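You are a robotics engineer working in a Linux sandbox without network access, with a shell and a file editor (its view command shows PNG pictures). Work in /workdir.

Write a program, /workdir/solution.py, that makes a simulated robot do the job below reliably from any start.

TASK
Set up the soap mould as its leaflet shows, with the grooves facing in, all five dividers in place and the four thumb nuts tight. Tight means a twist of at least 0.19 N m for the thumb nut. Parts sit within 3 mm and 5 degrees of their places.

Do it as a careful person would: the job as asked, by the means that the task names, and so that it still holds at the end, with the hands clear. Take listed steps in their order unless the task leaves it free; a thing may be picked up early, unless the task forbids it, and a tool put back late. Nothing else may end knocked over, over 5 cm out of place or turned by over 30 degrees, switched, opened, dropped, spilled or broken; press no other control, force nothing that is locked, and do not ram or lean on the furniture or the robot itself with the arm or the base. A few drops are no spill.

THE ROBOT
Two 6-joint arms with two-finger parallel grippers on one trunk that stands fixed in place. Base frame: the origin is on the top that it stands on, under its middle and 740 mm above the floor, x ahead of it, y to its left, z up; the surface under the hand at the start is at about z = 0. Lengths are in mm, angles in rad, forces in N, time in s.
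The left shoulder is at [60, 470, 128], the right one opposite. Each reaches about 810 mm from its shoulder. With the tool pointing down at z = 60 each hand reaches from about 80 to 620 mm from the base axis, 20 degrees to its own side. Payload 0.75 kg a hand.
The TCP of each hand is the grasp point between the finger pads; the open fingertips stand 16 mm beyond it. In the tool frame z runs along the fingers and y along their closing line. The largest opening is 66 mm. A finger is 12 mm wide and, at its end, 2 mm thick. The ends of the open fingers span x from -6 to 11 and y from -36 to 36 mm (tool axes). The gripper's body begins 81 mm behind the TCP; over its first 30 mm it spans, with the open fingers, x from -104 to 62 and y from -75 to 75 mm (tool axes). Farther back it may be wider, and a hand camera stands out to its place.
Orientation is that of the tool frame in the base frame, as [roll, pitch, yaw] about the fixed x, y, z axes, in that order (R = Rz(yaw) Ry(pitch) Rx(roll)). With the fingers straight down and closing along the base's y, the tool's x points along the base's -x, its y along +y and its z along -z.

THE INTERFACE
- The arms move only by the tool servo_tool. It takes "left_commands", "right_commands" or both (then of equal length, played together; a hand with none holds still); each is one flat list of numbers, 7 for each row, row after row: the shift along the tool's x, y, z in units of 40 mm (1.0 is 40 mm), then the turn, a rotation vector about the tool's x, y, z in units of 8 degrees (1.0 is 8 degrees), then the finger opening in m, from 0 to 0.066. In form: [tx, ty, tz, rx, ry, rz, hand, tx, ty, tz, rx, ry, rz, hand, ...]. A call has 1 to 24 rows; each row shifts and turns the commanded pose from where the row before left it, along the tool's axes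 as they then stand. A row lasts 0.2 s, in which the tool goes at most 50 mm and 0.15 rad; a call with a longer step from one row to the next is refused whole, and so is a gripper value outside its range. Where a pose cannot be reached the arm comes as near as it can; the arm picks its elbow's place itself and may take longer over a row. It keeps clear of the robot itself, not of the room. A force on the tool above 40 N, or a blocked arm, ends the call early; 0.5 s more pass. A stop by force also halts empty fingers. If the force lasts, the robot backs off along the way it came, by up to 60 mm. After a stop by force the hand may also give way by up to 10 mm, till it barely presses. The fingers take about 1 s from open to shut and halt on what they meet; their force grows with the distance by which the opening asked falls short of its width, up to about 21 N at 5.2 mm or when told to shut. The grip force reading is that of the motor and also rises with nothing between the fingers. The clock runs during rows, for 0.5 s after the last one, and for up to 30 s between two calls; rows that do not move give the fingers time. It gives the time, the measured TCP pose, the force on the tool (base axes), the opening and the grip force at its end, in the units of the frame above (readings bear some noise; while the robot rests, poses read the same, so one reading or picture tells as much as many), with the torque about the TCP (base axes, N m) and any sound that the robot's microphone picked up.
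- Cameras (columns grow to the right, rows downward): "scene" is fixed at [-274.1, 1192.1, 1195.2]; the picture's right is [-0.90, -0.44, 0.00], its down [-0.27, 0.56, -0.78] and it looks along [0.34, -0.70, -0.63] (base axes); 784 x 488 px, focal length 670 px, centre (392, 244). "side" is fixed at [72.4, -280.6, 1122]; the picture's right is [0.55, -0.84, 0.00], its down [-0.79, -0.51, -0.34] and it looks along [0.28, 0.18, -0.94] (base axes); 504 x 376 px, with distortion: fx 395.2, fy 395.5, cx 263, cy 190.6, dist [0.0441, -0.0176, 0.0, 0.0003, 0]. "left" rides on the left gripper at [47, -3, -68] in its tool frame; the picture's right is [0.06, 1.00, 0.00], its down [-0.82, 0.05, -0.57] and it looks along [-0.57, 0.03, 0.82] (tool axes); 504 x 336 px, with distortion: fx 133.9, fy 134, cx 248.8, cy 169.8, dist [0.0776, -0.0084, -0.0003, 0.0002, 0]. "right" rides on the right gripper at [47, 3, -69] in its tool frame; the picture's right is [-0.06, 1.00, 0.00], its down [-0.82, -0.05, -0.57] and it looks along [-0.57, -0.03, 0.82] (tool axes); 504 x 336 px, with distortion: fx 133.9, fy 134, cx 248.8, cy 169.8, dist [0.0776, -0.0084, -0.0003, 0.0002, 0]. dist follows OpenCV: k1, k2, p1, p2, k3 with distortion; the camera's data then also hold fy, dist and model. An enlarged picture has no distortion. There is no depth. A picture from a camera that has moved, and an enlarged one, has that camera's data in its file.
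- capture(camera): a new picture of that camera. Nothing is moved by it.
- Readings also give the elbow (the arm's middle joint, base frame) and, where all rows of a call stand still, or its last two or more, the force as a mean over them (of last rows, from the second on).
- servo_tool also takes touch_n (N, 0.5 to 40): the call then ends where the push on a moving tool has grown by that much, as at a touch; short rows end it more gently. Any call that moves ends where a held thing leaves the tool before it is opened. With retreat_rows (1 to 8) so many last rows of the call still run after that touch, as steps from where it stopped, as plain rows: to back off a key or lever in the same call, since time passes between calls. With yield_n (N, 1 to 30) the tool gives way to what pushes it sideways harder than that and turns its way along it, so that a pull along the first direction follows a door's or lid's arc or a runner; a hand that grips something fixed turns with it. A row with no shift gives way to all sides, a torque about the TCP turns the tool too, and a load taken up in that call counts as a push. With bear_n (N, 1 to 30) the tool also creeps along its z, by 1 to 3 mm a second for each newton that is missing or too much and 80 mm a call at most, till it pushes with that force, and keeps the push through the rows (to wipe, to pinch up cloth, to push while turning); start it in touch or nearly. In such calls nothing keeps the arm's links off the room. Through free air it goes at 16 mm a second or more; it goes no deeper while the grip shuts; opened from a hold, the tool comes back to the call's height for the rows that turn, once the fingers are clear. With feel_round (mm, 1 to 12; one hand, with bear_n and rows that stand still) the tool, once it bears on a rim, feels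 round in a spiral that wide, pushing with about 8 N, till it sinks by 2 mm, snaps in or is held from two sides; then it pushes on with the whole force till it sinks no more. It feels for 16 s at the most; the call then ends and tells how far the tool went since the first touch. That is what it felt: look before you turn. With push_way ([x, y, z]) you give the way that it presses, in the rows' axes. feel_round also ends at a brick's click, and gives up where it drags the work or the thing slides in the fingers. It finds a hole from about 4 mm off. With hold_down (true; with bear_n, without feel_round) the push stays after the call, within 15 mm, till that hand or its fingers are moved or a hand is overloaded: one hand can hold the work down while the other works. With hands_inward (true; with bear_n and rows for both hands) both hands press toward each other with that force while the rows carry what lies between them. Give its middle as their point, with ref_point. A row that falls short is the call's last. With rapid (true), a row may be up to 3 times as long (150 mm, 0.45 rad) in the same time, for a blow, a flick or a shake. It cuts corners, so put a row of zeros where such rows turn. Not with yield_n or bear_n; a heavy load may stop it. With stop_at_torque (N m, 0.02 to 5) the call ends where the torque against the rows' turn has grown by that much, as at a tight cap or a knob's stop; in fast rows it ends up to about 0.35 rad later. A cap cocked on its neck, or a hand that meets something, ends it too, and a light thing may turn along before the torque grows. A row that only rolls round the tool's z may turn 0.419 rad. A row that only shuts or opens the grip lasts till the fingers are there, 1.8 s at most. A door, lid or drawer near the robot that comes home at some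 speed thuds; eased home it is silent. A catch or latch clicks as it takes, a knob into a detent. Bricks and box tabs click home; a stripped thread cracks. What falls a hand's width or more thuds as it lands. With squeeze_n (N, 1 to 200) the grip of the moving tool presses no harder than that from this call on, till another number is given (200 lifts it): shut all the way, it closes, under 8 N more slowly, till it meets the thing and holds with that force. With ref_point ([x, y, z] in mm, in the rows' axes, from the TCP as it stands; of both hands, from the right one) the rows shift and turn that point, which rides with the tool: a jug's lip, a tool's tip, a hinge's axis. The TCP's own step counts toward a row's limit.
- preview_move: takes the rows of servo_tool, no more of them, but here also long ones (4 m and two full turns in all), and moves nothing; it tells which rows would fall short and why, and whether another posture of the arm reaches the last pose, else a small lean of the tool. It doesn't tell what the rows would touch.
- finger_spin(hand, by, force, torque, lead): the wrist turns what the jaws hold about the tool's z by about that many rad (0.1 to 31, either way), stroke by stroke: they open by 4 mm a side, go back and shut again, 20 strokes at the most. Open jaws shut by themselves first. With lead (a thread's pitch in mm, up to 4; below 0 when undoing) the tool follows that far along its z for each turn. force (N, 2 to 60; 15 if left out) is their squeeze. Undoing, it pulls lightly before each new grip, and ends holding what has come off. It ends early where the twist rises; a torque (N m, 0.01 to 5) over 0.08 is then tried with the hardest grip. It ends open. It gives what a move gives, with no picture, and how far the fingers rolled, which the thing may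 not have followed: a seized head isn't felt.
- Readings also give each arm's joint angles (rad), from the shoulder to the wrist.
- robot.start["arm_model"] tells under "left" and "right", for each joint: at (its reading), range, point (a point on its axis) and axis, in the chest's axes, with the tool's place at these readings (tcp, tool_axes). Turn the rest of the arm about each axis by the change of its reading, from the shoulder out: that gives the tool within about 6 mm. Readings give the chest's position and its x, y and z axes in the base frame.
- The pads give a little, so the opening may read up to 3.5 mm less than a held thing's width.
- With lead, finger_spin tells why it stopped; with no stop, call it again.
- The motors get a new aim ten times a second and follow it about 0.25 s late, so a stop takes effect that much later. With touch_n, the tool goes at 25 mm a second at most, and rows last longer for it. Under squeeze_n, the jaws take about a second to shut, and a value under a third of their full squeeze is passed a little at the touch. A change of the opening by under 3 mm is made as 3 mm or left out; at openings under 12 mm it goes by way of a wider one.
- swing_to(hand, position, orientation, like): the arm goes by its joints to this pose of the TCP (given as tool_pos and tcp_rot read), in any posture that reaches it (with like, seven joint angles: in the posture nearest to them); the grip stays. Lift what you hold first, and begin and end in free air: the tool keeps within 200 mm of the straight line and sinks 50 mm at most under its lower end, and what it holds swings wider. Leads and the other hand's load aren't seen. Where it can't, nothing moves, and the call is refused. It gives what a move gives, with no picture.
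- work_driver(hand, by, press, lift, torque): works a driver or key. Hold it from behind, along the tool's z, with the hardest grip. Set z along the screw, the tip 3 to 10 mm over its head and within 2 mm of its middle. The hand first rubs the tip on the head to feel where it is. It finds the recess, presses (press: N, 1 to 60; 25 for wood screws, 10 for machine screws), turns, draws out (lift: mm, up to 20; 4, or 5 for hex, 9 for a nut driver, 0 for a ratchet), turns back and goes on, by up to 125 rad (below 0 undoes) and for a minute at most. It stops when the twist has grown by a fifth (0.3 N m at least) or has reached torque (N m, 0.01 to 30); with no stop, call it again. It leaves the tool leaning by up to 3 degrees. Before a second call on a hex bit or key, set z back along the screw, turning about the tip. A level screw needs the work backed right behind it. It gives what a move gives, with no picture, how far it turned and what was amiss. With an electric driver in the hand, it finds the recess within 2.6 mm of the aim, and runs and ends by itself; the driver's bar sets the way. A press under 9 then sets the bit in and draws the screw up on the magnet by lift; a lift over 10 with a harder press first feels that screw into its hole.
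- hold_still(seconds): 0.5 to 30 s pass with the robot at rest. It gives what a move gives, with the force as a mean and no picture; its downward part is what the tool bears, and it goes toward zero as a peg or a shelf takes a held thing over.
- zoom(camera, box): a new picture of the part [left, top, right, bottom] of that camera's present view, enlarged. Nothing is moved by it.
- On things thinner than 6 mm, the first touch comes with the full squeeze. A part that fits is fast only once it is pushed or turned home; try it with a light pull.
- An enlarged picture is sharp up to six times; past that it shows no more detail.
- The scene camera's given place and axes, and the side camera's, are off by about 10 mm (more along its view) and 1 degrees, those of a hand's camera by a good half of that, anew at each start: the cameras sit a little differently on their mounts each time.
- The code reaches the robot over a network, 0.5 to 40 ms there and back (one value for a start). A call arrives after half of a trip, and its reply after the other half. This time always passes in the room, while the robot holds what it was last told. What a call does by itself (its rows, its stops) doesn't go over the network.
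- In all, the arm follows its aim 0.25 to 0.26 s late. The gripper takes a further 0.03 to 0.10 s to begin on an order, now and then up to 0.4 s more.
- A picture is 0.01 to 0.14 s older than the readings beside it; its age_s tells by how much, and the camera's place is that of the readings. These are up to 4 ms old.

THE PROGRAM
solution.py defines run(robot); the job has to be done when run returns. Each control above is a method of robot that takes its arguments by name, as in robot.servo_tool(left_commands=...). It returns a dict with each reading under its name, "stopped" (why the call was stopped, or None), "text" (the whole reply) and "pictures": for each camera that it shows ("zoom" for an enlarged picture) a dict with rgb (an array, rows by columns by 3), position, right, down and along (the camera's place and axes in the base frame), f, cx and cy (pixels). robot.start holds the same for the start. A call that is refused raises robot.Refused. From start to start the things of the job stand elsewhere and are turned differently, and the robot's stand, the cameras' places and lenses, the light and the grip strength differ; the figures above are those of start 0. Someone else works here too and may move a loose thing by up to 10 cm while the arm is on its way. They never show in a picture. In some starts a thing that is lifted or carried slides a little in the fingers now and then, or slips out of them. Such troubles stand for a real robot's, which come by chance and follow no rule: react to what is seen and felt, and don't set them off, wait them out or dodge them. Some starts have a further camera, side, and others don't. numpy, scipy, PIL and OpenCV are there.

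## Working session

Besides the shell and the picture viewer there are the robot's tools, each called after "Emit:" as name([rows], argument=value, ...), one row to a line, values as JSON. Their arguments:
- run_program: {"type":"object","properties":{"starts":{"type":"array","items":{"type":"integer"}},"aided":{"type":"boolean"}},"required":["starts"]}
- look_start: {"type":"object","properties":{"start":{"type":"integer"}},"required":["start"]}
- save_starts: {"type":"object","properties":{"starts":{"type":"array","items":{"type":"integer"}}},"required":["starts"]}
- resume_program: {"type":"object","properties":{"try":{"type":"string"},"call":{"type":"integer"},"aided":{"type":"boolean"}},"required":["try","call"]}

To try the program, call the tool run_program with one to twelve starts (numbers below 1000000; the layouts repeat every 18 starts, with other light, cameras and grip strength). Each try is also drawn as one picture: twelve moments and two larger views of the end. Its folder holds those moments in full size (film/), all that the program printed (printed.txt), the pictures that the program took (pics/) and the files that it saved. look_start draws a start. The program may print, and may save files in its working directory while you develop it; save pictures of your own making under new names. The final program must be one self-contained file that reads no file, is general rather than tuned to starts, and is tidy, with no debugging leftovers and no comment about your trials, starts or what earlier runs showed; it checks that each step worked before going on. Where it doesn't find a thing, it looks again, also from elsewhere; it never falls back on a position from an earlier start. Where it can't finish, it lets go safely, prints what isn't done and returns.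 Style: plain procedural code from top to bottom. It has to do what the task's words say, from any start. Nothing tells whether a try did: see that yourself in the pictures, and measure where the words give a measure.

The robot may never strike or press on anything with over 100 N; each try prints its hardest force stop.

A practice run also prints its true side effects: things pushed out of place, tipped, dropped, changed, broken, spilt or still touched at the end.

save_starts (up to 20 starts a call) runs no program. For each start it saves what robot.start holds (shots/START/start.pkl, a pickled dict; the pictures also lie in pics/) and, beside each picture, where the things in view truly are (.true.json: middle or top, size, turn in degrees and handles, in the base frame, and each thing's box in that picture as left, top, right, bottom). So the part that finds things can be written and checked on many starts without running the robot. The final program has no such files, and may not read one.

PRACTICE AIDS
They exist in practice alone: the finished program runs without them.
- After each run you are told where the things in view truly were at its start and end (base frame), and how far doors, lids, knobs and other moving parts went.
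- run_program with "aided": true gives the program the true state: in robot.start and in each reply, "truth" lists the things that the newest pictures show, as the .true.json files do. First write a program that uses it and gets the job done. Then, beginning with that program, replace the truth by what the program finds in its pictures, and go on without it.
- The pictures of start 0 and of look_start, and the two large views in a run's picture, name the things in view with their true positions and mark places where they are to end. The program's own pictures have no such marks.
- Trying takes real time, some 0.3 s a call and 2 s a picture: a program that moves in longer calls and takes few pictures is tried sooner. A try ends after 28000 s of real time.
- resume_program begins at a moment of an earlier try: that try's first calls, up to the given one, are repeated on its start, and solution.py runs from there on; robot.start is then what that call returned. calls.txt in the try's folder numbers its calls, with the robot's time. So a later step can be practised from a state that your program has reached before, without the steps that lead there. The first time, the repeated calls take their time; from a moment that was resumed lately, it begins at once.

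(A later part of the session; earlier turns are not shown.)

```bash
cd /workdir && grep -E "DROP|RESULT|PUSH|push|STOPPED|LOST|PLAN|left [0-9]|gone|in mould" runs/042_start1013/log.txt | cut -c1-200 | head -120
```

```text
PLAN long wall [147.45  -0.02  29.94] 0.2 r[x14 l0]>goal(75,0,47 y90 t0)
   left 0.7 -0.1 truth [-75.   0.  47.] y-90 t0 est-truth [-0.3 -0.6 -0.9] y-90.2 t0.8
PLAN long wall [205.71  -0.16  30.1 ] 0.4 r[x-14 l16]>goal(74,-0,47 y90 t0)
   left 1.4 1.0 truth [76.  1. 47.] y90 t0 est-truth [ 0.  -0.5  0.2] y90.0 t1.3
PLAN short wall [ -10.12 -178.74   34.54] 0.0 r[x0 l0]>goal(-0,-114,52 y-0 t0)
   DROP short wall [  -3. -131.  144.]
   LOST short wall
  in mould short wall 0 [np.float64(0.02), np.float64(0.01), np.float64(0.01), np.float64(0.01)] [-0.1  0.2 -4.6]
  in mould short wall 1 [np.float64(0.02), np.float64(0.01), np.float64(0.01), np.float64(0.01)] [ 0.   1.  -2.8]
  RESULT short wall ok 0 [([6.0, -145.0, 51.0], 46.0, 39), ([-10.0, -228.0, 35.0], 0.0, 0)]
PLAN short wall [ -10.13 -228.68   34.55] 0.1 r[x0 l8]>goal(0,114,52 y180 t0)
   left 0.9 0.0 truth [  0. 115.  52.] y-180 t0 est-truth [ 0.2 -0.6 -0.4] y-180.0 t0.4
PLAN short wall [   5.77 -145.57   51.3 ] 0.2 r[x0 l0]>goal(-0,-114,52 y0 t0)
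PLAN short wall [   4.05 -147.16   49.64] 0.4 r[x0 l0]>goal(-0,-114,52 y-0 t0)
   LOST short wall
  in mould short wall 1 [np.float64(0.02), np.float64(0.01), np.float64(0.02), np.float64(0.01)] [ 0.2  0.1 -1.6]
  RESULT short wall ok 0 [([5.0, -139.0, 34.0], 61.0, 95), ([0.0, 115.0, 52.0], -180.0, 0)]
PLAN short wall [   4.85 -139.74   33.88] 11.2 r[x0 l90]>air(-40,107,150 y-135 t45) l[x38 l16]>rest(0,0,51 y90 t0) r[x0 l0]>goal(-0,-114,52 y0 t0)
   DROP short wall [-22.  25. 142.]
   LOST short wall
  in mould short wall 1 [np.float64(0.02), np.float64(0.01), np.float64(0.01), np.float64(0.02)] [-0.4  1.  -5.2]
  RESULT short wall ok 0 [([-23.0, 24.0, 52.0], 104.0, 0), ([0.0, 115.0, 52.0], -180.0, 0)]
PLAN short wall [-23.17  23.33  51.52] 0.0 r[x0 l0]>goal(-0,-114,52 y0 t0)
   left 0.6 -0.1 truth [   0. -113.   52.] y0 t0 est-truth [-0.4 -0.9 -0.4] y-0.0 t0.4
PLAN long divider [ 205.67 -300.6    25.73] 0.2 r[x-14 l0]>goal(-23,-0,43 y90 t0)
   left 2.3 0.5 truth [-22.   1.  43.] y-90 t0 est-truth [ 0.3 -0.2 -0.5] y90.2 t0.8
PLAN long divider [ 147.49 -300.48   25.67] 0.2 r[x-14 l0]>goal(23,0,43 y90 t0)
   DROP long divider [ 96. -98. 138.]
   LOST long divider
  in mould long divider 1 [np.float64(0.0), np.float64(0.01)] [ 0.3 -0.6 49.4]
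  RESULT long divider ok 0 [([117.0, -98.0, 12.0], -90.0, 90), ([-22.0, 1.0, 43.0], -90.0, 0)]
PUSH long divider right [117.47 -98.78  12.07] [  92.76 -146.86   21.88] [ 0.    0.39 -0.92] [62.    0.53  0.  ]
   at push [-0.5  0.8  8.2] [2.1, -0.2, 3.9]
   pushed [-7.3  7.2  3.6] [-12.2, -3.8, 9.0]
   LOST long divider
  in mould long divider 1 [np.float64(0.0), np.float64(0.01)] [-0.7 -0.1 48.9]
  RESULT long divider bad 1 [([158.0, -91.0, 12.0], -78.0, 90), ([-22.0, 1.0, 43.0], -90.0, 0)]
PLAN long divider [-18.66  18.63  42.5 ] 0.3 r[x-14 l0]>goal(23,-1,43 y90 t0)
   left 2.9 3.2 truth [ 25. -20.  43.] y-90 t0 est-truth [0.2 0.3 1.6] y90.5 t0.9
PLAN short divider [  -3.12 -290.57   25.59] 0.0 r[x0 l0]>goal(1,-72,43 y0 t0)
   left 1.4 -0.5 truth [  1. -73.  43.] y0 t0 est-truth [ 0.1 -0.5 -1.1] y-0.2 t0.6
PLAN short divider [  -3.1  -342.76   25.57] 0.0 r[x0 l0]>goal(0,-19,43 y0 t0)
   left 2.0 0.2 truth [  2. -18.  43.] y-180 t0 est-truth [ 0.4 -0.7 -0.3] y-179.8 t0.3
PLAN short divider [  -3.17 -394.86   25.44] 0.0 r[x0 l0]>goal(0,35,43 y0 t0)
   left 0.4 0.3 truth [ 0. 36. 43.] y0 t0 est-truth [-0.  -0.5 -0.1] y0.2 t0.4
PLAN lid [-60.18 379.69  31.91] 2.4 l[x0 l32]>goal(0,-19,82 y-90 t0)
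   DROP lid [  9.  53. 181.]
   LOST lid
  in mould lid 0 [np.float64(0.11), np.float64(0.1)] [-0.  -1.1 -8.9]
  RESULT lid ok 0 [([2.0, 50.0, 108.0], -121.0, 12)]
PLAN lid [  2.19  49.65 107.11] 0.0 r[x0 l0]>goal(0,-19,82 y90 t0)
   DROP lid [  1. -14. 156.]
   LOST lid
  in mould lid 0 [np.float64(0.32), np.float64(0.38)] [-2.4  4.7  9.4]
   left 9.0 12.9 truth [ -2. -13.  93.] y96 t4 est-truth [-0.1 -0.9 -1.3] y96.3 t4.7
  RESULT lid ok 0 [([-2.0, -13.0, 93.0], 96.0, 4)]
PLAN lid [ -2.07 -13.88  91.74] 0.0 r[x0 l0]>goal(0,-19,82 y90 t0)
   left 0.4 -0.6 truth [  0. -18.  83.] y90 t0 est-truth [ 0.1 -0.4 -1.3] y89.8 t0.4
PLAN bar [112.12 295.77  17.04] 0.5 l[x0 l24]>goal(-75,-19,83 y90 t0)
   DROP bar [ 35.  85. 132.]
   LOST bar
  in mould bar 0 [np.float64(0.04), np.float64(0.02)] [-2.4  0.2 -5.9]
  in mould bar 1 [np.float64(0.04), np.float64(0.01)] [ 0.5 -0.6 -0.8]
  RESULT bar ok 0 [([28.0, 71.0, 83.0], -89.0, 0), ([162.0, 295.0, 16.0], -90.0, 0)]
PLAN bar [27.41 71.02 84.3 ] 0.0 r[x0 l0]>goal(75,-18,83 y90 t0)
   left 1.9 23.8 truth [ 77. -18.  94.] y-90 t5 est-truth [-1.   0.3  2.3] y-89.7 t5.6
   left 2.0 24.2 truth [ 77. -18.  94.] y-90 t5 est-truth [-1.   0.5  2.4] y-89.7 t5.5
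   LOST bar
  in mould bar 0 [np.float64(0.34), np.float64(0.34)] [ 0.9  0.7 12.8]
  in mould bar 1 [np.float64(0.05), np.float64(0.05)] [ 0.3  0.2 -0.5]
   left 1.6 23.8 truth [ 77. -18.  94.] y-90 t5 est-truth [-1.   0.9  1.9] y90.2 t5.7
  RESULT bar ok 0 [([77.0, -18.0, 94.0], -90.0, 5), ([162.0, 295.0, 16.0], -90.0, 0)]
PLAN bar [ 76.04 -17.13  95.93] 0.0 r[x0 l0]>goal(75,-18,83 y90 t0)
   left 1.8 22.9 truth [ 77. -18.  94.] y-90 t5 est-truth [-0.9  1.5  1.6] y90.2 t5.0
   left 2.1 25.0 truth [ 77. -18.  94.] y-90 t5 est-truth [-0.9  1.5  2.5] y90.2 t5.8
   LOST bar
  in mould bar 0 [np.float64(0.35), np.float64(0.29)] [ 1.   0.5 12.6]
  in mould bar 1 [np.float64(0.07), np.float64(0.04)] [ 0.5 -2.  -4.7]
   left 1.9 23.2 truth [ 77. -18.  94.] y-90 t5 est-truth [-0.6  0.7  1.5] y90.3 t7.6
  RESULT bar ok 0 [([77.0, -18.0, 94.0], -90.0, 5), ([162.0, 295.0, 16.0], -90.0, 0)]
PLAN bar [ 76.37 -17.25  95.52] 0.0 r[x0 l0]>goal(75,-18,83 y90 t0)
   left 1.8 23.1 truth [ 77. -18.  94.] y-90 t5 est-truth [-0.9  1.2  1.9] y90.2 t5.1
   left 1.8 25.2 truth [ 77. -18.  94.] y-90 t5 est-truth [-0.9  0.9  2.6] y90.2 t5.9
   LOST bar
  in mould bar 0 [np.float64(0.35), np.float64(0.35)] [ 2.  -0.2 10.8]
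  in mould bar 1 [np.float64(0.05), np.float64(0.02)] [ 2.5  0.5 -2. ]
   left 2.2 21.8 truth [ 77. -18.  94.] y-90 t5 est-truth [ 0.2 -0.1 -0.2] y90.2 t5.7
  RESULT bar ok 0 [([77.0, -18.0, 94.0], -90.0, 5), ([162.0, 295.0, 16.0], -90.0, 0)]
PLAN bar [ 77.17 -18.09  93.83] 0.0 r[x0 l0]>goal(75,-18,83 y90 t0)
   left 1.5 23.5 truth [ 76. -18.  94.] y-90 t5 est-truth [-0.3  0.7  2. ] y90.4 t5.0
   left 2.2 25.4 truth [ 76. -18.  94.] y-90 t5 est-truth [-0.4  1.1  2.9] y90.4 t5.7
   LOST bar
  in mould bar 0 [np.float64(0.35), np.float64(0.24)] [ 1.   0.3 11.2]
  in mould bar 1 [np.float64(0.03), np.float64(0.02)] [-1.3 -1.  -0.7]
   left 1.6 22.7 truth [ 76. -18.  94.] y-90 t5 est-truth [0.2 0.4 0.3] y90.3 t5.5
  RESULT bar ok 0 [([76.0, -18.0, 94.0], -90.0, 5), ([162.0, 295.0, 16.0], -90.0, 0)]
PLAN bar [ 76.24 -17.56  94.29] 0.0 r[x0 l0]>goal(75,-18,83 y90 t0)
   left 2.0 23.2 truth [ 76. -18.  94.] y-90 t5 est-truth [-0.3  1.3  2. ] y90.4 t5.0
   left 2.1 25.2 truth [ 76. -18.  94.] y-90 t5 est-truth [-0.4  1.2  2.7] y90.4 t5.8
   LOST bar
  in mould bar 0 [np.float64(0.34), np.float64(0.33)] [2.4 0.4 8.8]
  in mould bar 1 [np.float64(0.03), np.float64(0.02)] [ 1.3 -0.5 -0.4]
   left 1.7 23.4 truth [ 76. -18.  94.] y-90 t5 est-truth [0.4 0.4 0.8] y90.3 t5.9
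  RESULT bar ok 0 [([76.0, -18.0, 94.0], -90.0, 5), ([162.0, 295.0, 16.0], -90.0, 0)]
PLAN bar [ 76.35 -17.61  94.83] 0.0 r[x0 l0]>goal(75,-18,83 y90 t0)
   left 1.9 23.5 truth [ 77. -18.  94.] y-90 t5 est-truth [-0.9  1.1  1.9] y90.2 t5.1
   left 2.0 25.4 truth [ 77. -18.  94.] y-90 t5 est-truth [-1.   1.   2.7] y90.2 t5.8
   LOST bar
  in mould bar 0 [np.float64(0.35), np.float64(0.2)] [ 0.9  1.1 13. ]
  in mould bar 1 [np.float64(0.05), np.float64(0.04)] [ 0.2  0.2 -1. ]
   left 2.0 23.8 truth [ 77. -18.  94.] y-90 t5 est-truth [-0.9  1.2  1.9] y90.3 t5.6
  RESULT bar ok 0 [([77.0, -18.0, 94.0], -90.0, 5), ([162.0, 295.0, 16.0], -90.0, 0)]
PLAN bar [ 76.1  -16.77  95.94] 0.0 r[x0 l0]>goal(75,-18,83 y90 t0)
   left 1.8 23.3 truth [ 76. -18.  94.] y-90 t5 est-truth [-0.2  0.9  1.9] y90.3 t5.1
   left 2.1 25.5 truth [ 76. -18.  94.] y-90 t5 est-truth [-0.2  1.   2.8] y90.3 t5.8
   LOST bar
  in mould bar 0 [np.float64(0.34), np.float64(0.28)] [ 0.8  0.4 12.5]
  in mould bar 1 [np.float64(0.07), np.float64(0.03)] [ 0.5 -2.6 -4.1]
   left 1.8 23.1 truth [ 76. -18.  94.] y-90 t5 est-truth [0.1 0.5 1.6] y90.5 t7.6
  RESULT bar ok 0 [([76.0, -18.0, 94.0], -90.0, 5), ([162.0, 295.0, 16.0], -90.0, 0)]
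```

```bash
cd /workdir && cat src/i_main.py && cat src/h_hand.py
```

```text
# ---------------------------------------------------------------- the job

def get_ready(robot):
    """Find the mould, calibrate both arms against it and find the parts; tells whether the mould was found."""
    start = robot.start
    cell.robot = robot
    cell.arms = [new_arm(start, name) for name in ("left", "right")]
    cell.cameras = [new_camera(name, picture, new_frame(camera_pose(picture)))
                    for name, picture in start["pictures"].items() if name in ("scene", "side")]
    note_reading(start)
    place = find_base()
    if place is None:
        return False
    settle_on_base(place)
    for arm in cell.arms:
        calibrate(arm)
        park(arm)
    look_around()
    return True


def carry_on(arm):
    """Take the part that this arm holds to the end of its leg."""
    part = arm.load
    if not check_load(arm) and arm.load:
        rise(arm, 40)
        if not check_load(arm) and arm.load:
            put_aside(arm)
    if not arm.load:
        return
    _, legs = plan_legs(part, arm)
    print("CARRY", part.kind, round(_, 1), *map(desc, legs))  #D
    if not legs:
        put_aside(arm)
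    elif legs[0][2].use == "air":
        hand_over(arm, legs[0][2], legs[1][1])
    elif legs[0][2].use == "rest":
        set_down(arm, legs[0][2])
    else:
        insert(arm, legs[0][2])


def look_again(kind):
    """Look around, count the parts of this kind that turn out to sit in their places, and search for the rest."""
    views = look_around(kind)
    for part in loose_parts([kind]):
        for place in open_goals(kind):
            if not part.place and sits_in(part, place):
                count_as_placed(part, place, nearest_arm(part.frame.T[:3, 3]))
    if kind != "nut":
        find_fallen(views, kind)
    compare(views, kind)  #D


def fetch(kind):
    """Pick up the loose part of this kind that is easiest to place; without one, make room and look again."""
    for nut in loose_parts([kind]) if kind == "nut" else ():
        if not nut.examined:
            return examine(nut)
    plans = [(*plan_legs(part), part) for part in loose_parts([kind])]
    _, legs, part = min(plans, key=lambda plan: plan[0], default=(np.inf, [], None))
    if legs:
        print("PLAN", kind, part.frame.T[:3, 3], round(_, 1), *map(desc, legs))  #D
        take(legs[0][0], part, legs[0][1])
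    elif not any(push_clear(part) for part in loose_parts([kind])):
        look_again(kind)


def do_step(kind):
    """Place all parts of one kind, looking around again whenever one is lost; tells whether they are in place."""
    surveys = cell.surveys
    for _ in range(14 + 12 * len(JOB[kind])):
        if not open_numbers(kind) or cell.surveys > surveys + 11:
            break
        known, holders = len(cell.things), [arm for arm in cell.arms if arm.load]
        if holders:
            carry_on(holders[0])
        else:
            fetch(kind)
        if len(cell.things) < known and not any(arm.load for arm in cell.arms):
            look_again(kind)
        checkpoint(kind)  #D
    return not open_numbers(kind)


def set_up_mould():
    for kind in JOB:
        if not do_step(kind) and kind != "nut":
            return
    for round_number in range(3):
        for nut in placed_parts("nut"):
            if round_number == 0 or nut.twist <= TIGHT:
                go_over(nut)
        if missing("nut"):
            look_again("nut")
            do_step("nut")


def take_hands_clear():
    for arm in cell.arms:
        if arm.load:
            put_aside(arm)
        park(arm)


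def report():
    undone = [f"{len(open_numbers(kind))} x {kind} not in place" for kind in JOB if open_numbers(kind)]
    undone += [f"a nut took only {nut.twist:.2f} N m" for nut in placed_parts("nut") if nut.twist < 0.19]
    print("Not done: " + "; ".join(undone) if undone else "The mould is set up.")
    print("Twists of the nuts, N m:", *(f"{nut.twist:.2f}" for nut in placed_parts("nut")))


def run(robot):
    try:
        if get_ready(robot):
            set_up_mould()
        else:
            print("The mould's base was not found.")
    except robot.Refused as refusal:
        print("A move was refused:", refusal)
    try:
        take_hands_clear()
    except robot.Refused as refusal:
        print("The hands could not be taken clear:", refusal)
    report()


# ---------------------------------------------------------------- taking

def close_views(arm, part, all_round=True):
    T, reach = world(part.frame), HALF[part.kind][0]
    views = [snap(arm.camera), snap(arm.camera, T[:3, 3], 2.5)]
    if all_round and part.kind == "nut":
        views.append(snap_across(arm.camera, T[:3, 3], 50))
    elif all_round:
        ends = apply(T, [(-reach, 0, 0), (reach, 0, 0)])
        views.append(snap(arm.camera, ends[np.argmin(ends @ arm.frame.T[:3, 0])], 3))
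    return views + [snap_across(camera, T[:3, 3], 2 * reach + 70) for camera in cell.cameras if all_round]


def inspect(arm, part, views, mm, degrees):
    """Fit a part, the base and the hand to these views, widely if need be; tells whether the part was there."""
    marks, slopes, guesses = [thing for thing in landmarks() if thing is not part], expect_tool(arm), []
    free = [arm.frame, part.frame, cell.base.frame] + expect_cameras()
    part_seen = base_seen = True
    for tries in (16, 64):
        expect_part(part, *(np.multiply(spread, 1 if part_seen else 4) for spread in (mm, degrees)))
        expect_base(0.5 if base_seen else 3)
        fit(views, [part, cell.mat] + marks, free, cell.things, tries)
        show("inspect" + "P" * (not part_seen) + "B" * (not base_seen), arm, views, [part, cell.mat] + marks, part)  #D
        match, found = borne_out([part]), [(frame.T, frame.spread) for frame in free]
        guesses.append((match + borne_out(marks) - 0.03 * len(guesses), match, found))
        for frame in free:
            frame.T = frame.mean
        part_seen, base_seen = match > 0.27, borne_out(marks) > 0.25 or sum(mark.shown for mark in marks) < 300
        if part_seen and base_seen:
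            break
    _, match, found = max(guesses, key=lambda guess: guess[0])
    if match < (0.11 if part is arm.load and gripping(arm, arm.grip.width) else FOUND[part.kind] - 0.03):
        return False
    for frame, (T, spread) in zip(free, found):
        frame.T, frame.spread = T, spread
    learn(arm, slopes)
    return True


def hang(part, frame):
    """Let the part ride on another frame, or on none."""
    part.frame.T, part.frame.parent = inv(world(frame)) @ world(part.frame), frame


def forget(part):
    """Drop what is known of a part, so that it is looked for anew."""
    print("   LOST", part.kind)  #D
    print(f"Looking for a {part.kind} again.")
    cell.things, cell.lost = others(part), world(part.frame)[:3, 3]
    for arm in cell.arms:
        if arm.load is part:
            arm.load = None
    return False


def avoid(T):
    """Have later plans shun a tool pose at which something failed."""
    cell.failed.append(T)
    return False


def examine(nut):
    """Look at a nut from two sides and from above, to tell which way up it lies."""
    middle, views, sides = nut.frame.T[:3, 3], [], []
    arm = nearest_arm(middle)
    park(other_arm(arm))
    set_opening(arm, 66)
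    for back, height in ((120, 45), (120, 45), (0, 58)):
        tools = np.array([level(*middle, facing) @ hand_pose(-back, 0, height, 0, lean)
                          for facing in range(0, 360, 15) for lean in (0, 15, 30)])
        cost = strain(arm, tools) + sum((tools[:, :3, 1] @ side) ** 2 * back / 40 for side in sides)
        for T in tools[np.argsort(cost)[:np.isfinite(cost).sum()]]:
            sight = np.linspace(middle, apply(T, arm.camera.frame.T[:3, 3]), 30)
            if room_at(arm, T) > 10 and clearance(np.c_[sight, np.zeros(30)], others(nut)) > 3:
                travel(arm, T)
                locate_hand(arm, [snap(arm.camera)], landmarks() + [cell.mat])
                views += pinned([snap_across(arm.camera, middle, 70)])
                sides.append(T[:3, 1])
                break
    found = best_nut_turn(views, nut, [believe(view.frame, view.frame.T, 0.8, 0.02) for view in views])
    nut.frame.T, nut.examined = found.frame.T, True
    show("examine", None, views, [found])  #D
    print("   EXAMINED", len(views), true_of(nut))  #D
    if found.match < FOUND["nut"] - 0.03:
        forget(nut)


def gripping(arm, width):
    return max(width - 4.5, 0.8) < arm.width < width + 2.5


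def close_on(arm, part, grip):
    """Shut the fingers; tells whether they hold something of the right width."""
    set_opening(arm, 0)
    print("   closed", arm.width, cell.reading[arm.name + "_finger_force"])  #D
    if not gripping(arm, grip.width):
        set_opening(arm, approach_opening(grip))
        return False
    hang(part, arm.frame)
    held = part.frame.T
    if part.kind not in ("nut", "lid"):
        held = turned(held, swing(held[:3, :3] @ grip.T[:3, 1], Y), PAD)
    part.frame.T = shifted(held, -apply(held, apply(grip.T, PAD))[1] * Y)
    arm.load, arm.grip = part, Record(**vars(grip))
    return True


def check_load(arm):
    """Look at how the part sits in the fingers; tells whether it was seen there."""
    part = arm.load
    if arm.width < 0.8:
        print(f"A {part.kind} slipped out of the fingers.")
        return forget(part)
    seen = inspect(arm, part, close_views(arm, part), (1.2, 0.6, 2.5), (1.5, 3, 1.2))
    arm.grip.T = inv(part.frame.T)
    return seen


def close_in(arm, part, grip, way):
    """Come to the grip from this side, with a last look on the way; tells whether the part is still there."""
    set_opening(arm, approach_opening(grip))
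    before = world(part.frame)
    move(arm, shifted(before @ grip.T, 26 * way), 5)
    if not inspect(arm, part, close_views(arm, part, False), 1, 0.5) or gap(before, world(part.frame))[0] > 3.5:
        return False
    target = world(part.frame) @ grip.T
    arrived = all(move(arm, shifted(target, back * way), 5) for back in (14, 0))
    print("   at grip", (to_vec(inv(target) @ arm.frame.T) / U).round(1), true_of(part))  #D
    return arrived


def hover_over(arm, T):
    """Bring the hand above T, wide open to clear its camera's view and high enough for that; tells if it got there."""
    park(other_arm(arm))
    set_opening(arm, 66)
    height = next((height for height in range(HOVER, 125, 10) if room_at(arm, shifted(T, height * Z)) > 8), 125)
    print("   HIGH HOVER", height) if height > HOVER else 0  #D
    return travel(arm, shifted(T, height * Z))


def take(arm, part, grip):
    """Pick the part up from where it rests, unless it turns out to lie otherwise than planned for."""
    before = world(part.frame)
    if not hover_over(arm, before @ grip.T):
        return avoid(before @ grip.T)
    views = close_views(arm, part)
    if not inspect(arm, part, views, 2.5, 1.5):
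        return forget(part)
    checked = part if part.examined else best_turn(views, part)
    distance, angle = gap(checked.frame.T, part.frame.T)
    if distance > 6 or angle > 0.15:
        part.frame.T = checked.frame.T
    distance, angle = gap(before, part.frame.T)
    if distance > 8 or angle > 0.3:
        print("   CHANGED", distance, angle, true_of(part))  #D
        part.examined = False
        return False
    held = close_in(arm, part, grip, Z) and close_on(arm, part, grip)
    rise(arm, HOVER)
    if not held:
        avoid(before @ grip.T)
        return forget(part)
    return True


def push_clear(part):
    """Push a part that no grip can get round to where it has room; tells whether that was tried."""
    push = plan_push(part)
    if not push:
        return False
    arm, T, shift = push
    print("PUSH", part.kind, arm.name, part.frame.T[:3, 3], T[:3, 3], T[:3, 2], shift)  #D
    before = part.frame.T
    seen = hover_over(arm, T) and inspect(arm, part, close_views(arm, part), 2.5, 1.5)
    avoid(T)
    if seen and gap(before, part.frame.T)[0] < 8:
        T, above = shifted(T, part.frame.T[:3, 3] - before[:3, 3]), arm.frame.T[2, 3]
        set_opening(arm, 0)
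        if all(move(arm, shifted(T, height * Z), 4) for height in (28, 16, 9)) and gap(arm.frame.T, T)[0] < 14:
            print("   at push", (arm.frame.T[:3, 3] - T[:3, 3]).round(1), cell.reading[arm.name + "_wrist_force"])  #D
            drive(arm, straight(arm.frame.T, T, 3) + straight(T, shifted(T, shift), 4))
            print("   pushed", (arm.frame.T[:3, 3] - T[:3, 3] - shift).round(1), cell.reading[arm.name + "_wrist_force"])  #D
        rise(arm, above - arm.frame.T[2, 3])
    forget(part)
    return True


def hand_over(giver, place, grip):
    """Hold the part out at this place, and take it there with the other hand."""
    part, taker = giver.load, other_arm(giver)
    park(taker)
    if not travel(giver, tool_for(giver, place, 0)):
        return avoid(tool_for(giver, place, 0))
    if not check_load(giver):
        return False
    set_opening(taker, 66)
    target = world(part.frame) @ grip.T
    taken = (travel(taker, target @ pose(-60 * Z)) and inspect(taker, part, close_views(taker, part), 2, 1)
             and close_in(taker, part, grip, -target[:3, 2]) and close_on(taker, part, grip))
    if taken:
        giver.load = None
        set_opening(giver, approach_opening(giver.grip))
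    else:
        avoid(world(place.frame) @ grip.T)
    free = giver if taken else taker
    move(free, free.frame.T @ pose(-70 * Z), 6)
    park(free)
    return taken


# ---------------------------------------------------------------- placing

def misfit(part, place):
    """How far the part's ends are from where they belong in this place: sideways and upward."""
    ends = np.array([(0, 0, -8), (0, 0, 0)] if part.kind == "nut" else [(-1, 0, 0), (1, 0, 0)] * HALF[part.kind])
    if part.kind == "lid":
        ends = ends / 2
    off = apply(world(part.frame), ends) - apply(world(place.frame), ends)
    return norm(off[:, :2]).max(), off[:, 2].max()


def height_over(part, place):
    return world(part.frame)[2, 3] - world(place.frame)[2, 3]


def tool_for(arm, place, height):
    """The tool's pose that puts the held part so high above the place."""
    return shifted(world(place.frame), height * Z) @ inv(arm.load.frame.T)


def line_up(arm, place, height, within):
    """Bring the held part down to this height above the place by looking and correcting; tells whether it got there."""
    if not travel(arm, tool_for(arm, place, height + 14)):
        return arm.width > 0.8 and avoid(tool_for(arm, place, 0))
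    for _ in range(4):
        grip = arm.grip.T
        if not check_load(arm) or gap(grip, arm.grip.T)[1] > 0.15:
            return False
        if height_over(arm.load, place) < height + 6:
            print("   line up", *np.round(np.subtract(misfit(arm.load, place), (0, height)), 2), true_of(arm.load))  #D
            if misfit(arm.load, place)[0] < within:
                break
            move(arm, tool_for(arm, place, height + 12), 5)
        for above in (6, 0):
            move(arm, tool_for(arm, place, height + above), 3)
    return misfit(arm.load, place)[0] < within + 4 or avoid(tool_for(arm, place, 0))


def lower(arm, place, height, step, circling=0):
    """Take the held part straight to this height above the place, circling by the wrist so that it slips past edges."""
    start, path = height_over(arm.load, place), []
    for k, z in enumerate(np.linspace(start, height, int(abs(start - height) / step) + 2)[1:]):
        P = tool_for(arm, place, z)
        sway = P[:3, :2] @ (np.cos(1.25 * k), np.sin(1.25 * k)) / HAND + P[:3, 2] * np.sin(0.77 * k) / 250
        path.append(turned(P, circling * sway, wrist_of(P)))
    drive(arm, path + [tool_for(arm, place, height)])
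    print("      lower", round(height, 1), (world(arm.load.frame)[:3, 3] - world(place.frame)[:3, 3] - height * Z).round(1), cell.reading[arm.name + "_wrist_force"])  #D


def pass_ledge(arm, place, ledge):
    """Work the held part down past a ledge, and whatever catches it above that; tells whether both its ends went by."""
    catch = ledge
    for circling in (1.2, 2, 2.8, 2):
        if abs(height_over(arm.load, place) - catch - 3) > 3 or circling > 1.2:
            lower(arm, place, catch + 3, 2.5, 0.5)
        lower(arm, place, catch - 6, 0.3, circling)
        if not check_load(arm):
            return False
        print("   ledge", ledge, catch, circling, np.round(np.subtract(misfit(arm.load, place), (0, ledge)), 1))  #D
        upper_end, middle = misfit(arm.load, place)[1], height_over(arm.load, place)
        if upper_end < ledge - 2.5:
            return True
        catch = middle if middle > max(ledge + 5, catch - 2.5) else ledge
    return False


def let_go(arm):
    part, arm.load = arm.load, None
    part.examined = False
    hang(part, None)
    set_opening(arm, approach_opening(arm.grip))


def seat(arm, place):
    """Set the held part home; the lid, which nothing guides, is then slid to the middle."""
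    lower(arm, place, THREAD * (arm.load.kind == "nut") - 2, 1.5, 0.8)
    for _ in range(4 * (arm.load.kind == "lid")):
        if not check_load(arm) or misfit(arm.load, place)[0] < 1:
            break
        nudge(arm, tool_for(arm, place, 0))


def sits_in(part, place):
    """Whether the part is down in this place; there, rods and grooves hold all but the lid to it."""
    sideways, upward = misfit(part, place)
    print("   left", round(sideways, 1), round(upward, 1), true_of(part)) if sideways < 20 else 0  #D
    return (sideways < (2.3 if part.kind == "lid" else 6) and -5 < upward < {"bar": 8, "nut": 10}.get(part.kind, 3.5)
            and tilt(world(part.frame)) < 0.25)


def count_as_placed(part, place, arm):
    hang(part, cell.base.frame)
    if part.kind != "nut":
        off = np.clip(part.frame.T[:3, 3] - place.frame.T[:3, 3], -1.5, 1.5) * (0.6, 0.6, 0)
        part.frame.T = shifted(place.frame.T, off)
    part.place, part.arm, part.twist = place, arm, 0


def check_placed(arm, part, place):
    """Look from up to two heights whether a part that was let go sits where it should."""
    for height in (HOVER, 30):
        rise(arm, height)
        seen = inspect(arm, part, close_views(arm, part), 1.5, 1)
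        if seen and sits_in(part, place):
            return count_as_placed(part, place, arm)
    forget(part)


def insert(arm, place):
    """Put the held part into its place in the mould."""
    part, ledges = arm.load, LEDGES[arm.load.kind]
    park(other_arm(arm))
    if not (line_up(arm, place, ledges[0] + 4, 1.3) and all(pass_ledge(arm, place, ledge) for ledge in ledges)):
        if arm.load and height_over(part, place) < ledges[0] + 10 and misfit(part, place)[0] < 20:
            avoid(tool_for(arm, place, 0))
            lower(arm, place, ledges[0] + 14, 2, 1)
        return
    seat(arm, place)
    if not arm.load:
        return
    let_go(arm)
    if part.kind == "nut":
        count_as_placed(part, place, arm)
        screw_down(part, [SNUG])
    else:
        check_placed(arm, part, place)


def set_down(arm, place):
    """Stand the held part on a free spot, to take it anew."""
    park(other_arm(arm))
    if line_up(arm, place, 8, 4):
        lower(arm, place, -1.5, 2)
        let_go(arm)
        rise(arm, HOVER)


def put_aside(arm):
    """Lower what the hand holds, as it hangs, onto the mat where there is most room, and let go."""
    part, T = arm.load, arm.frame.T
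    lowest = apply(world(part.frame), BULK[part.kind][:, :3])[:, 2].min()
    spots = [pose((x, y, T[2, 3] - lowest + MAT_TOP), T[:3, :3])
             for x in range(-60, 200, 40) for y in range(-380, 381, 40)]
    spots = [P for P in spots if np.isfinite(strain(arm, P[None])[0])] or [T]
    for spot in sorted(spots, key=lambda P: gap(P, T)[0] / 200 - min(room_at(arm, shifted(P, 20 * Z)), 19))[:3]:
        if travel(arm, shifted(spot, 25 * Z)):
            break
    move(arm, spot, 3)
    let_go(arm)
    rise(arm, HOVER)
    forget(part)


# ---------------------------------------------------------------- the nuts

TIGHT = 0.21    # N m; the 0.19 that is asked for, and a margin for the reading's noise
SNUG = 0.12     # N m; a nut that takes this much is down on its bar
STROKE = 2.7    # how far the wrist turns to either side


def twist(arm):
    """The torque with which the wrist turns the hand clockwise, its own friction included."""
    return -np.dot(cell.reading[arm.name + "_moment"], read_pose(cell.reading, arm.name)[:3, 2])


def nut_grip(nut, offset):
    """The tool's pose along a nut's rod, turned as it is now, with the nut so far along the pads."""
    tool = nut.arm.frame.T
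    R = turn(swing(tool[:3, 2], -world(nut.place.frame)[:3, 2])) @ tool[:3, :3]
    return pose(world(nut.frame)[:3, 3], R) @ pose((-offset, 0, -15))


def see_nut(nut, all_round=True):
    """Look at a nut on its rod, expecting it on its bar once it has taken a twist; tells whether it is there."""
    x, y, lowest = nut.place.frame.T[:3, 3]
    nut.frame.T = level(x, y, lowest if nut.twist > SNUG else nut.frame.T[2, 3])
    return inspect(nut.arm, nut, close_views(nut.arm, nut, all_round), (0.3, 0.3, 1.5), 0.5)


def face_nut(nut, offset):
    """Set the open fingers evenly round a nut on its rod; tells whether the nut is there."""
    if not see_nut(nut, False):
        return False
    arm, T = nut.arm, nut_grip(nut, offset)
    for k in range(5):
        off = apply(inv(T), arm.frame.T[:3, 3])
        if k < 3 and (abs(off[2]) > 2.5 or norm(off[:2]) > 4):
            move(arm, T, 3)
        elif norm(off[:2]) > 0.7:
            nudge(arm, T)
    print("   nut", round(height_over(nut, nut.place), 1), "in hand", apply(inv(arm.frame.T), world(nut.frame)[:3, 3]).round(1), true_of(nut))  #D
    return True


def tighten(nut):
    """Turn a nut on in small steps till the fingers slip on it, and note the twist that it took."""
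    arm, idle, twists = nut.arm, [], []
    for _ in range(4):
        roll(arm, 0.03, 0.4)
        idle.append(twist(arm))
    set_opening(arm, 0)
    while len(twists) < 14 and sum(value > 0.15 for value in twists) < 4 and gripping(arm, 25.2):
        roll(arm, 0.035, 0.4)
        twists.append(twist(arm) - np.mean(idle))
    set_opening(arm, 39)
    nut.twist = np.mean(sorted(twists + [0] * 3)[-3:])
    print("   TWIST", round(nut.twist, 3), np.round(idle, 2), np.round(twists, 2), arm.frame.T[:3, 3])  #D


def screw_down(nut, aims):
    """Run a nut down its rod in long strokes, the last ones slow, and tighten it till it meets one aim after another.

    The open fingers start round the nut.
    """
    arm, seated = nut.arm, nut.twist > SNUG
    for _ in range(14):
        if not seated or arm.q[5] > STROKE - 0.7:
            roll(arm, -STROKE - arm.q[5], 0.4)
        if not face_nut(nut, 3 if seated else 0.5):
            break
        if seated:
            tighten(nut)
            seated = nut.twist > SNUG
            if nut.twist > aims[0]:
                break
            aims = aims[1:] or aims
        else:
            set_opening(arm, 0)
            near = height_over(nut, nut.place) < 2.2
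            seated = not roll(arm, 2 * STROKE, 0.12 if near else 0.3, stop_at_torque=0.15 if near else 0.25)
            set_opening(arm, 39)
    rise(arm, HOVER)
    if not see_nut(nut):
        forget(nut)
    elif height_over(nut, nut.place) > 3.5:
        nut.twist = 0
    print("   NUT HEIGHT", round(height_over(nut, nut.place), 1), true_of(nut))  #D


def go_over(nut):
    """Come back to a nut that is on its rod, and tighten it."""
    arm = nut.arm
    park(other_arm(arm))
    set_opening(arm, 39)
    tools = np.array([world(nut.place.frame) @ hand_pose(0, 0, 15, facing) for facing in range(0, 360, 20)])
    T = shifted(tools[np.argmin(abs(joints_for(arm, tools)[:, 5]))], height_over(nut, nut.place) * Z)
    travel(arm, shifted(T, 24 * Z))
    if see_nut(nut):
        for height in (12, 0):
            move(arm, shifted(nut_grip(nut, 3), height * Z), 4)
        screw_down(nut, [TIGHT + 0.06, TIGHT + 0.04, TIGHT + 0.02, TIGHT])
    else:
        forget(nut)
```

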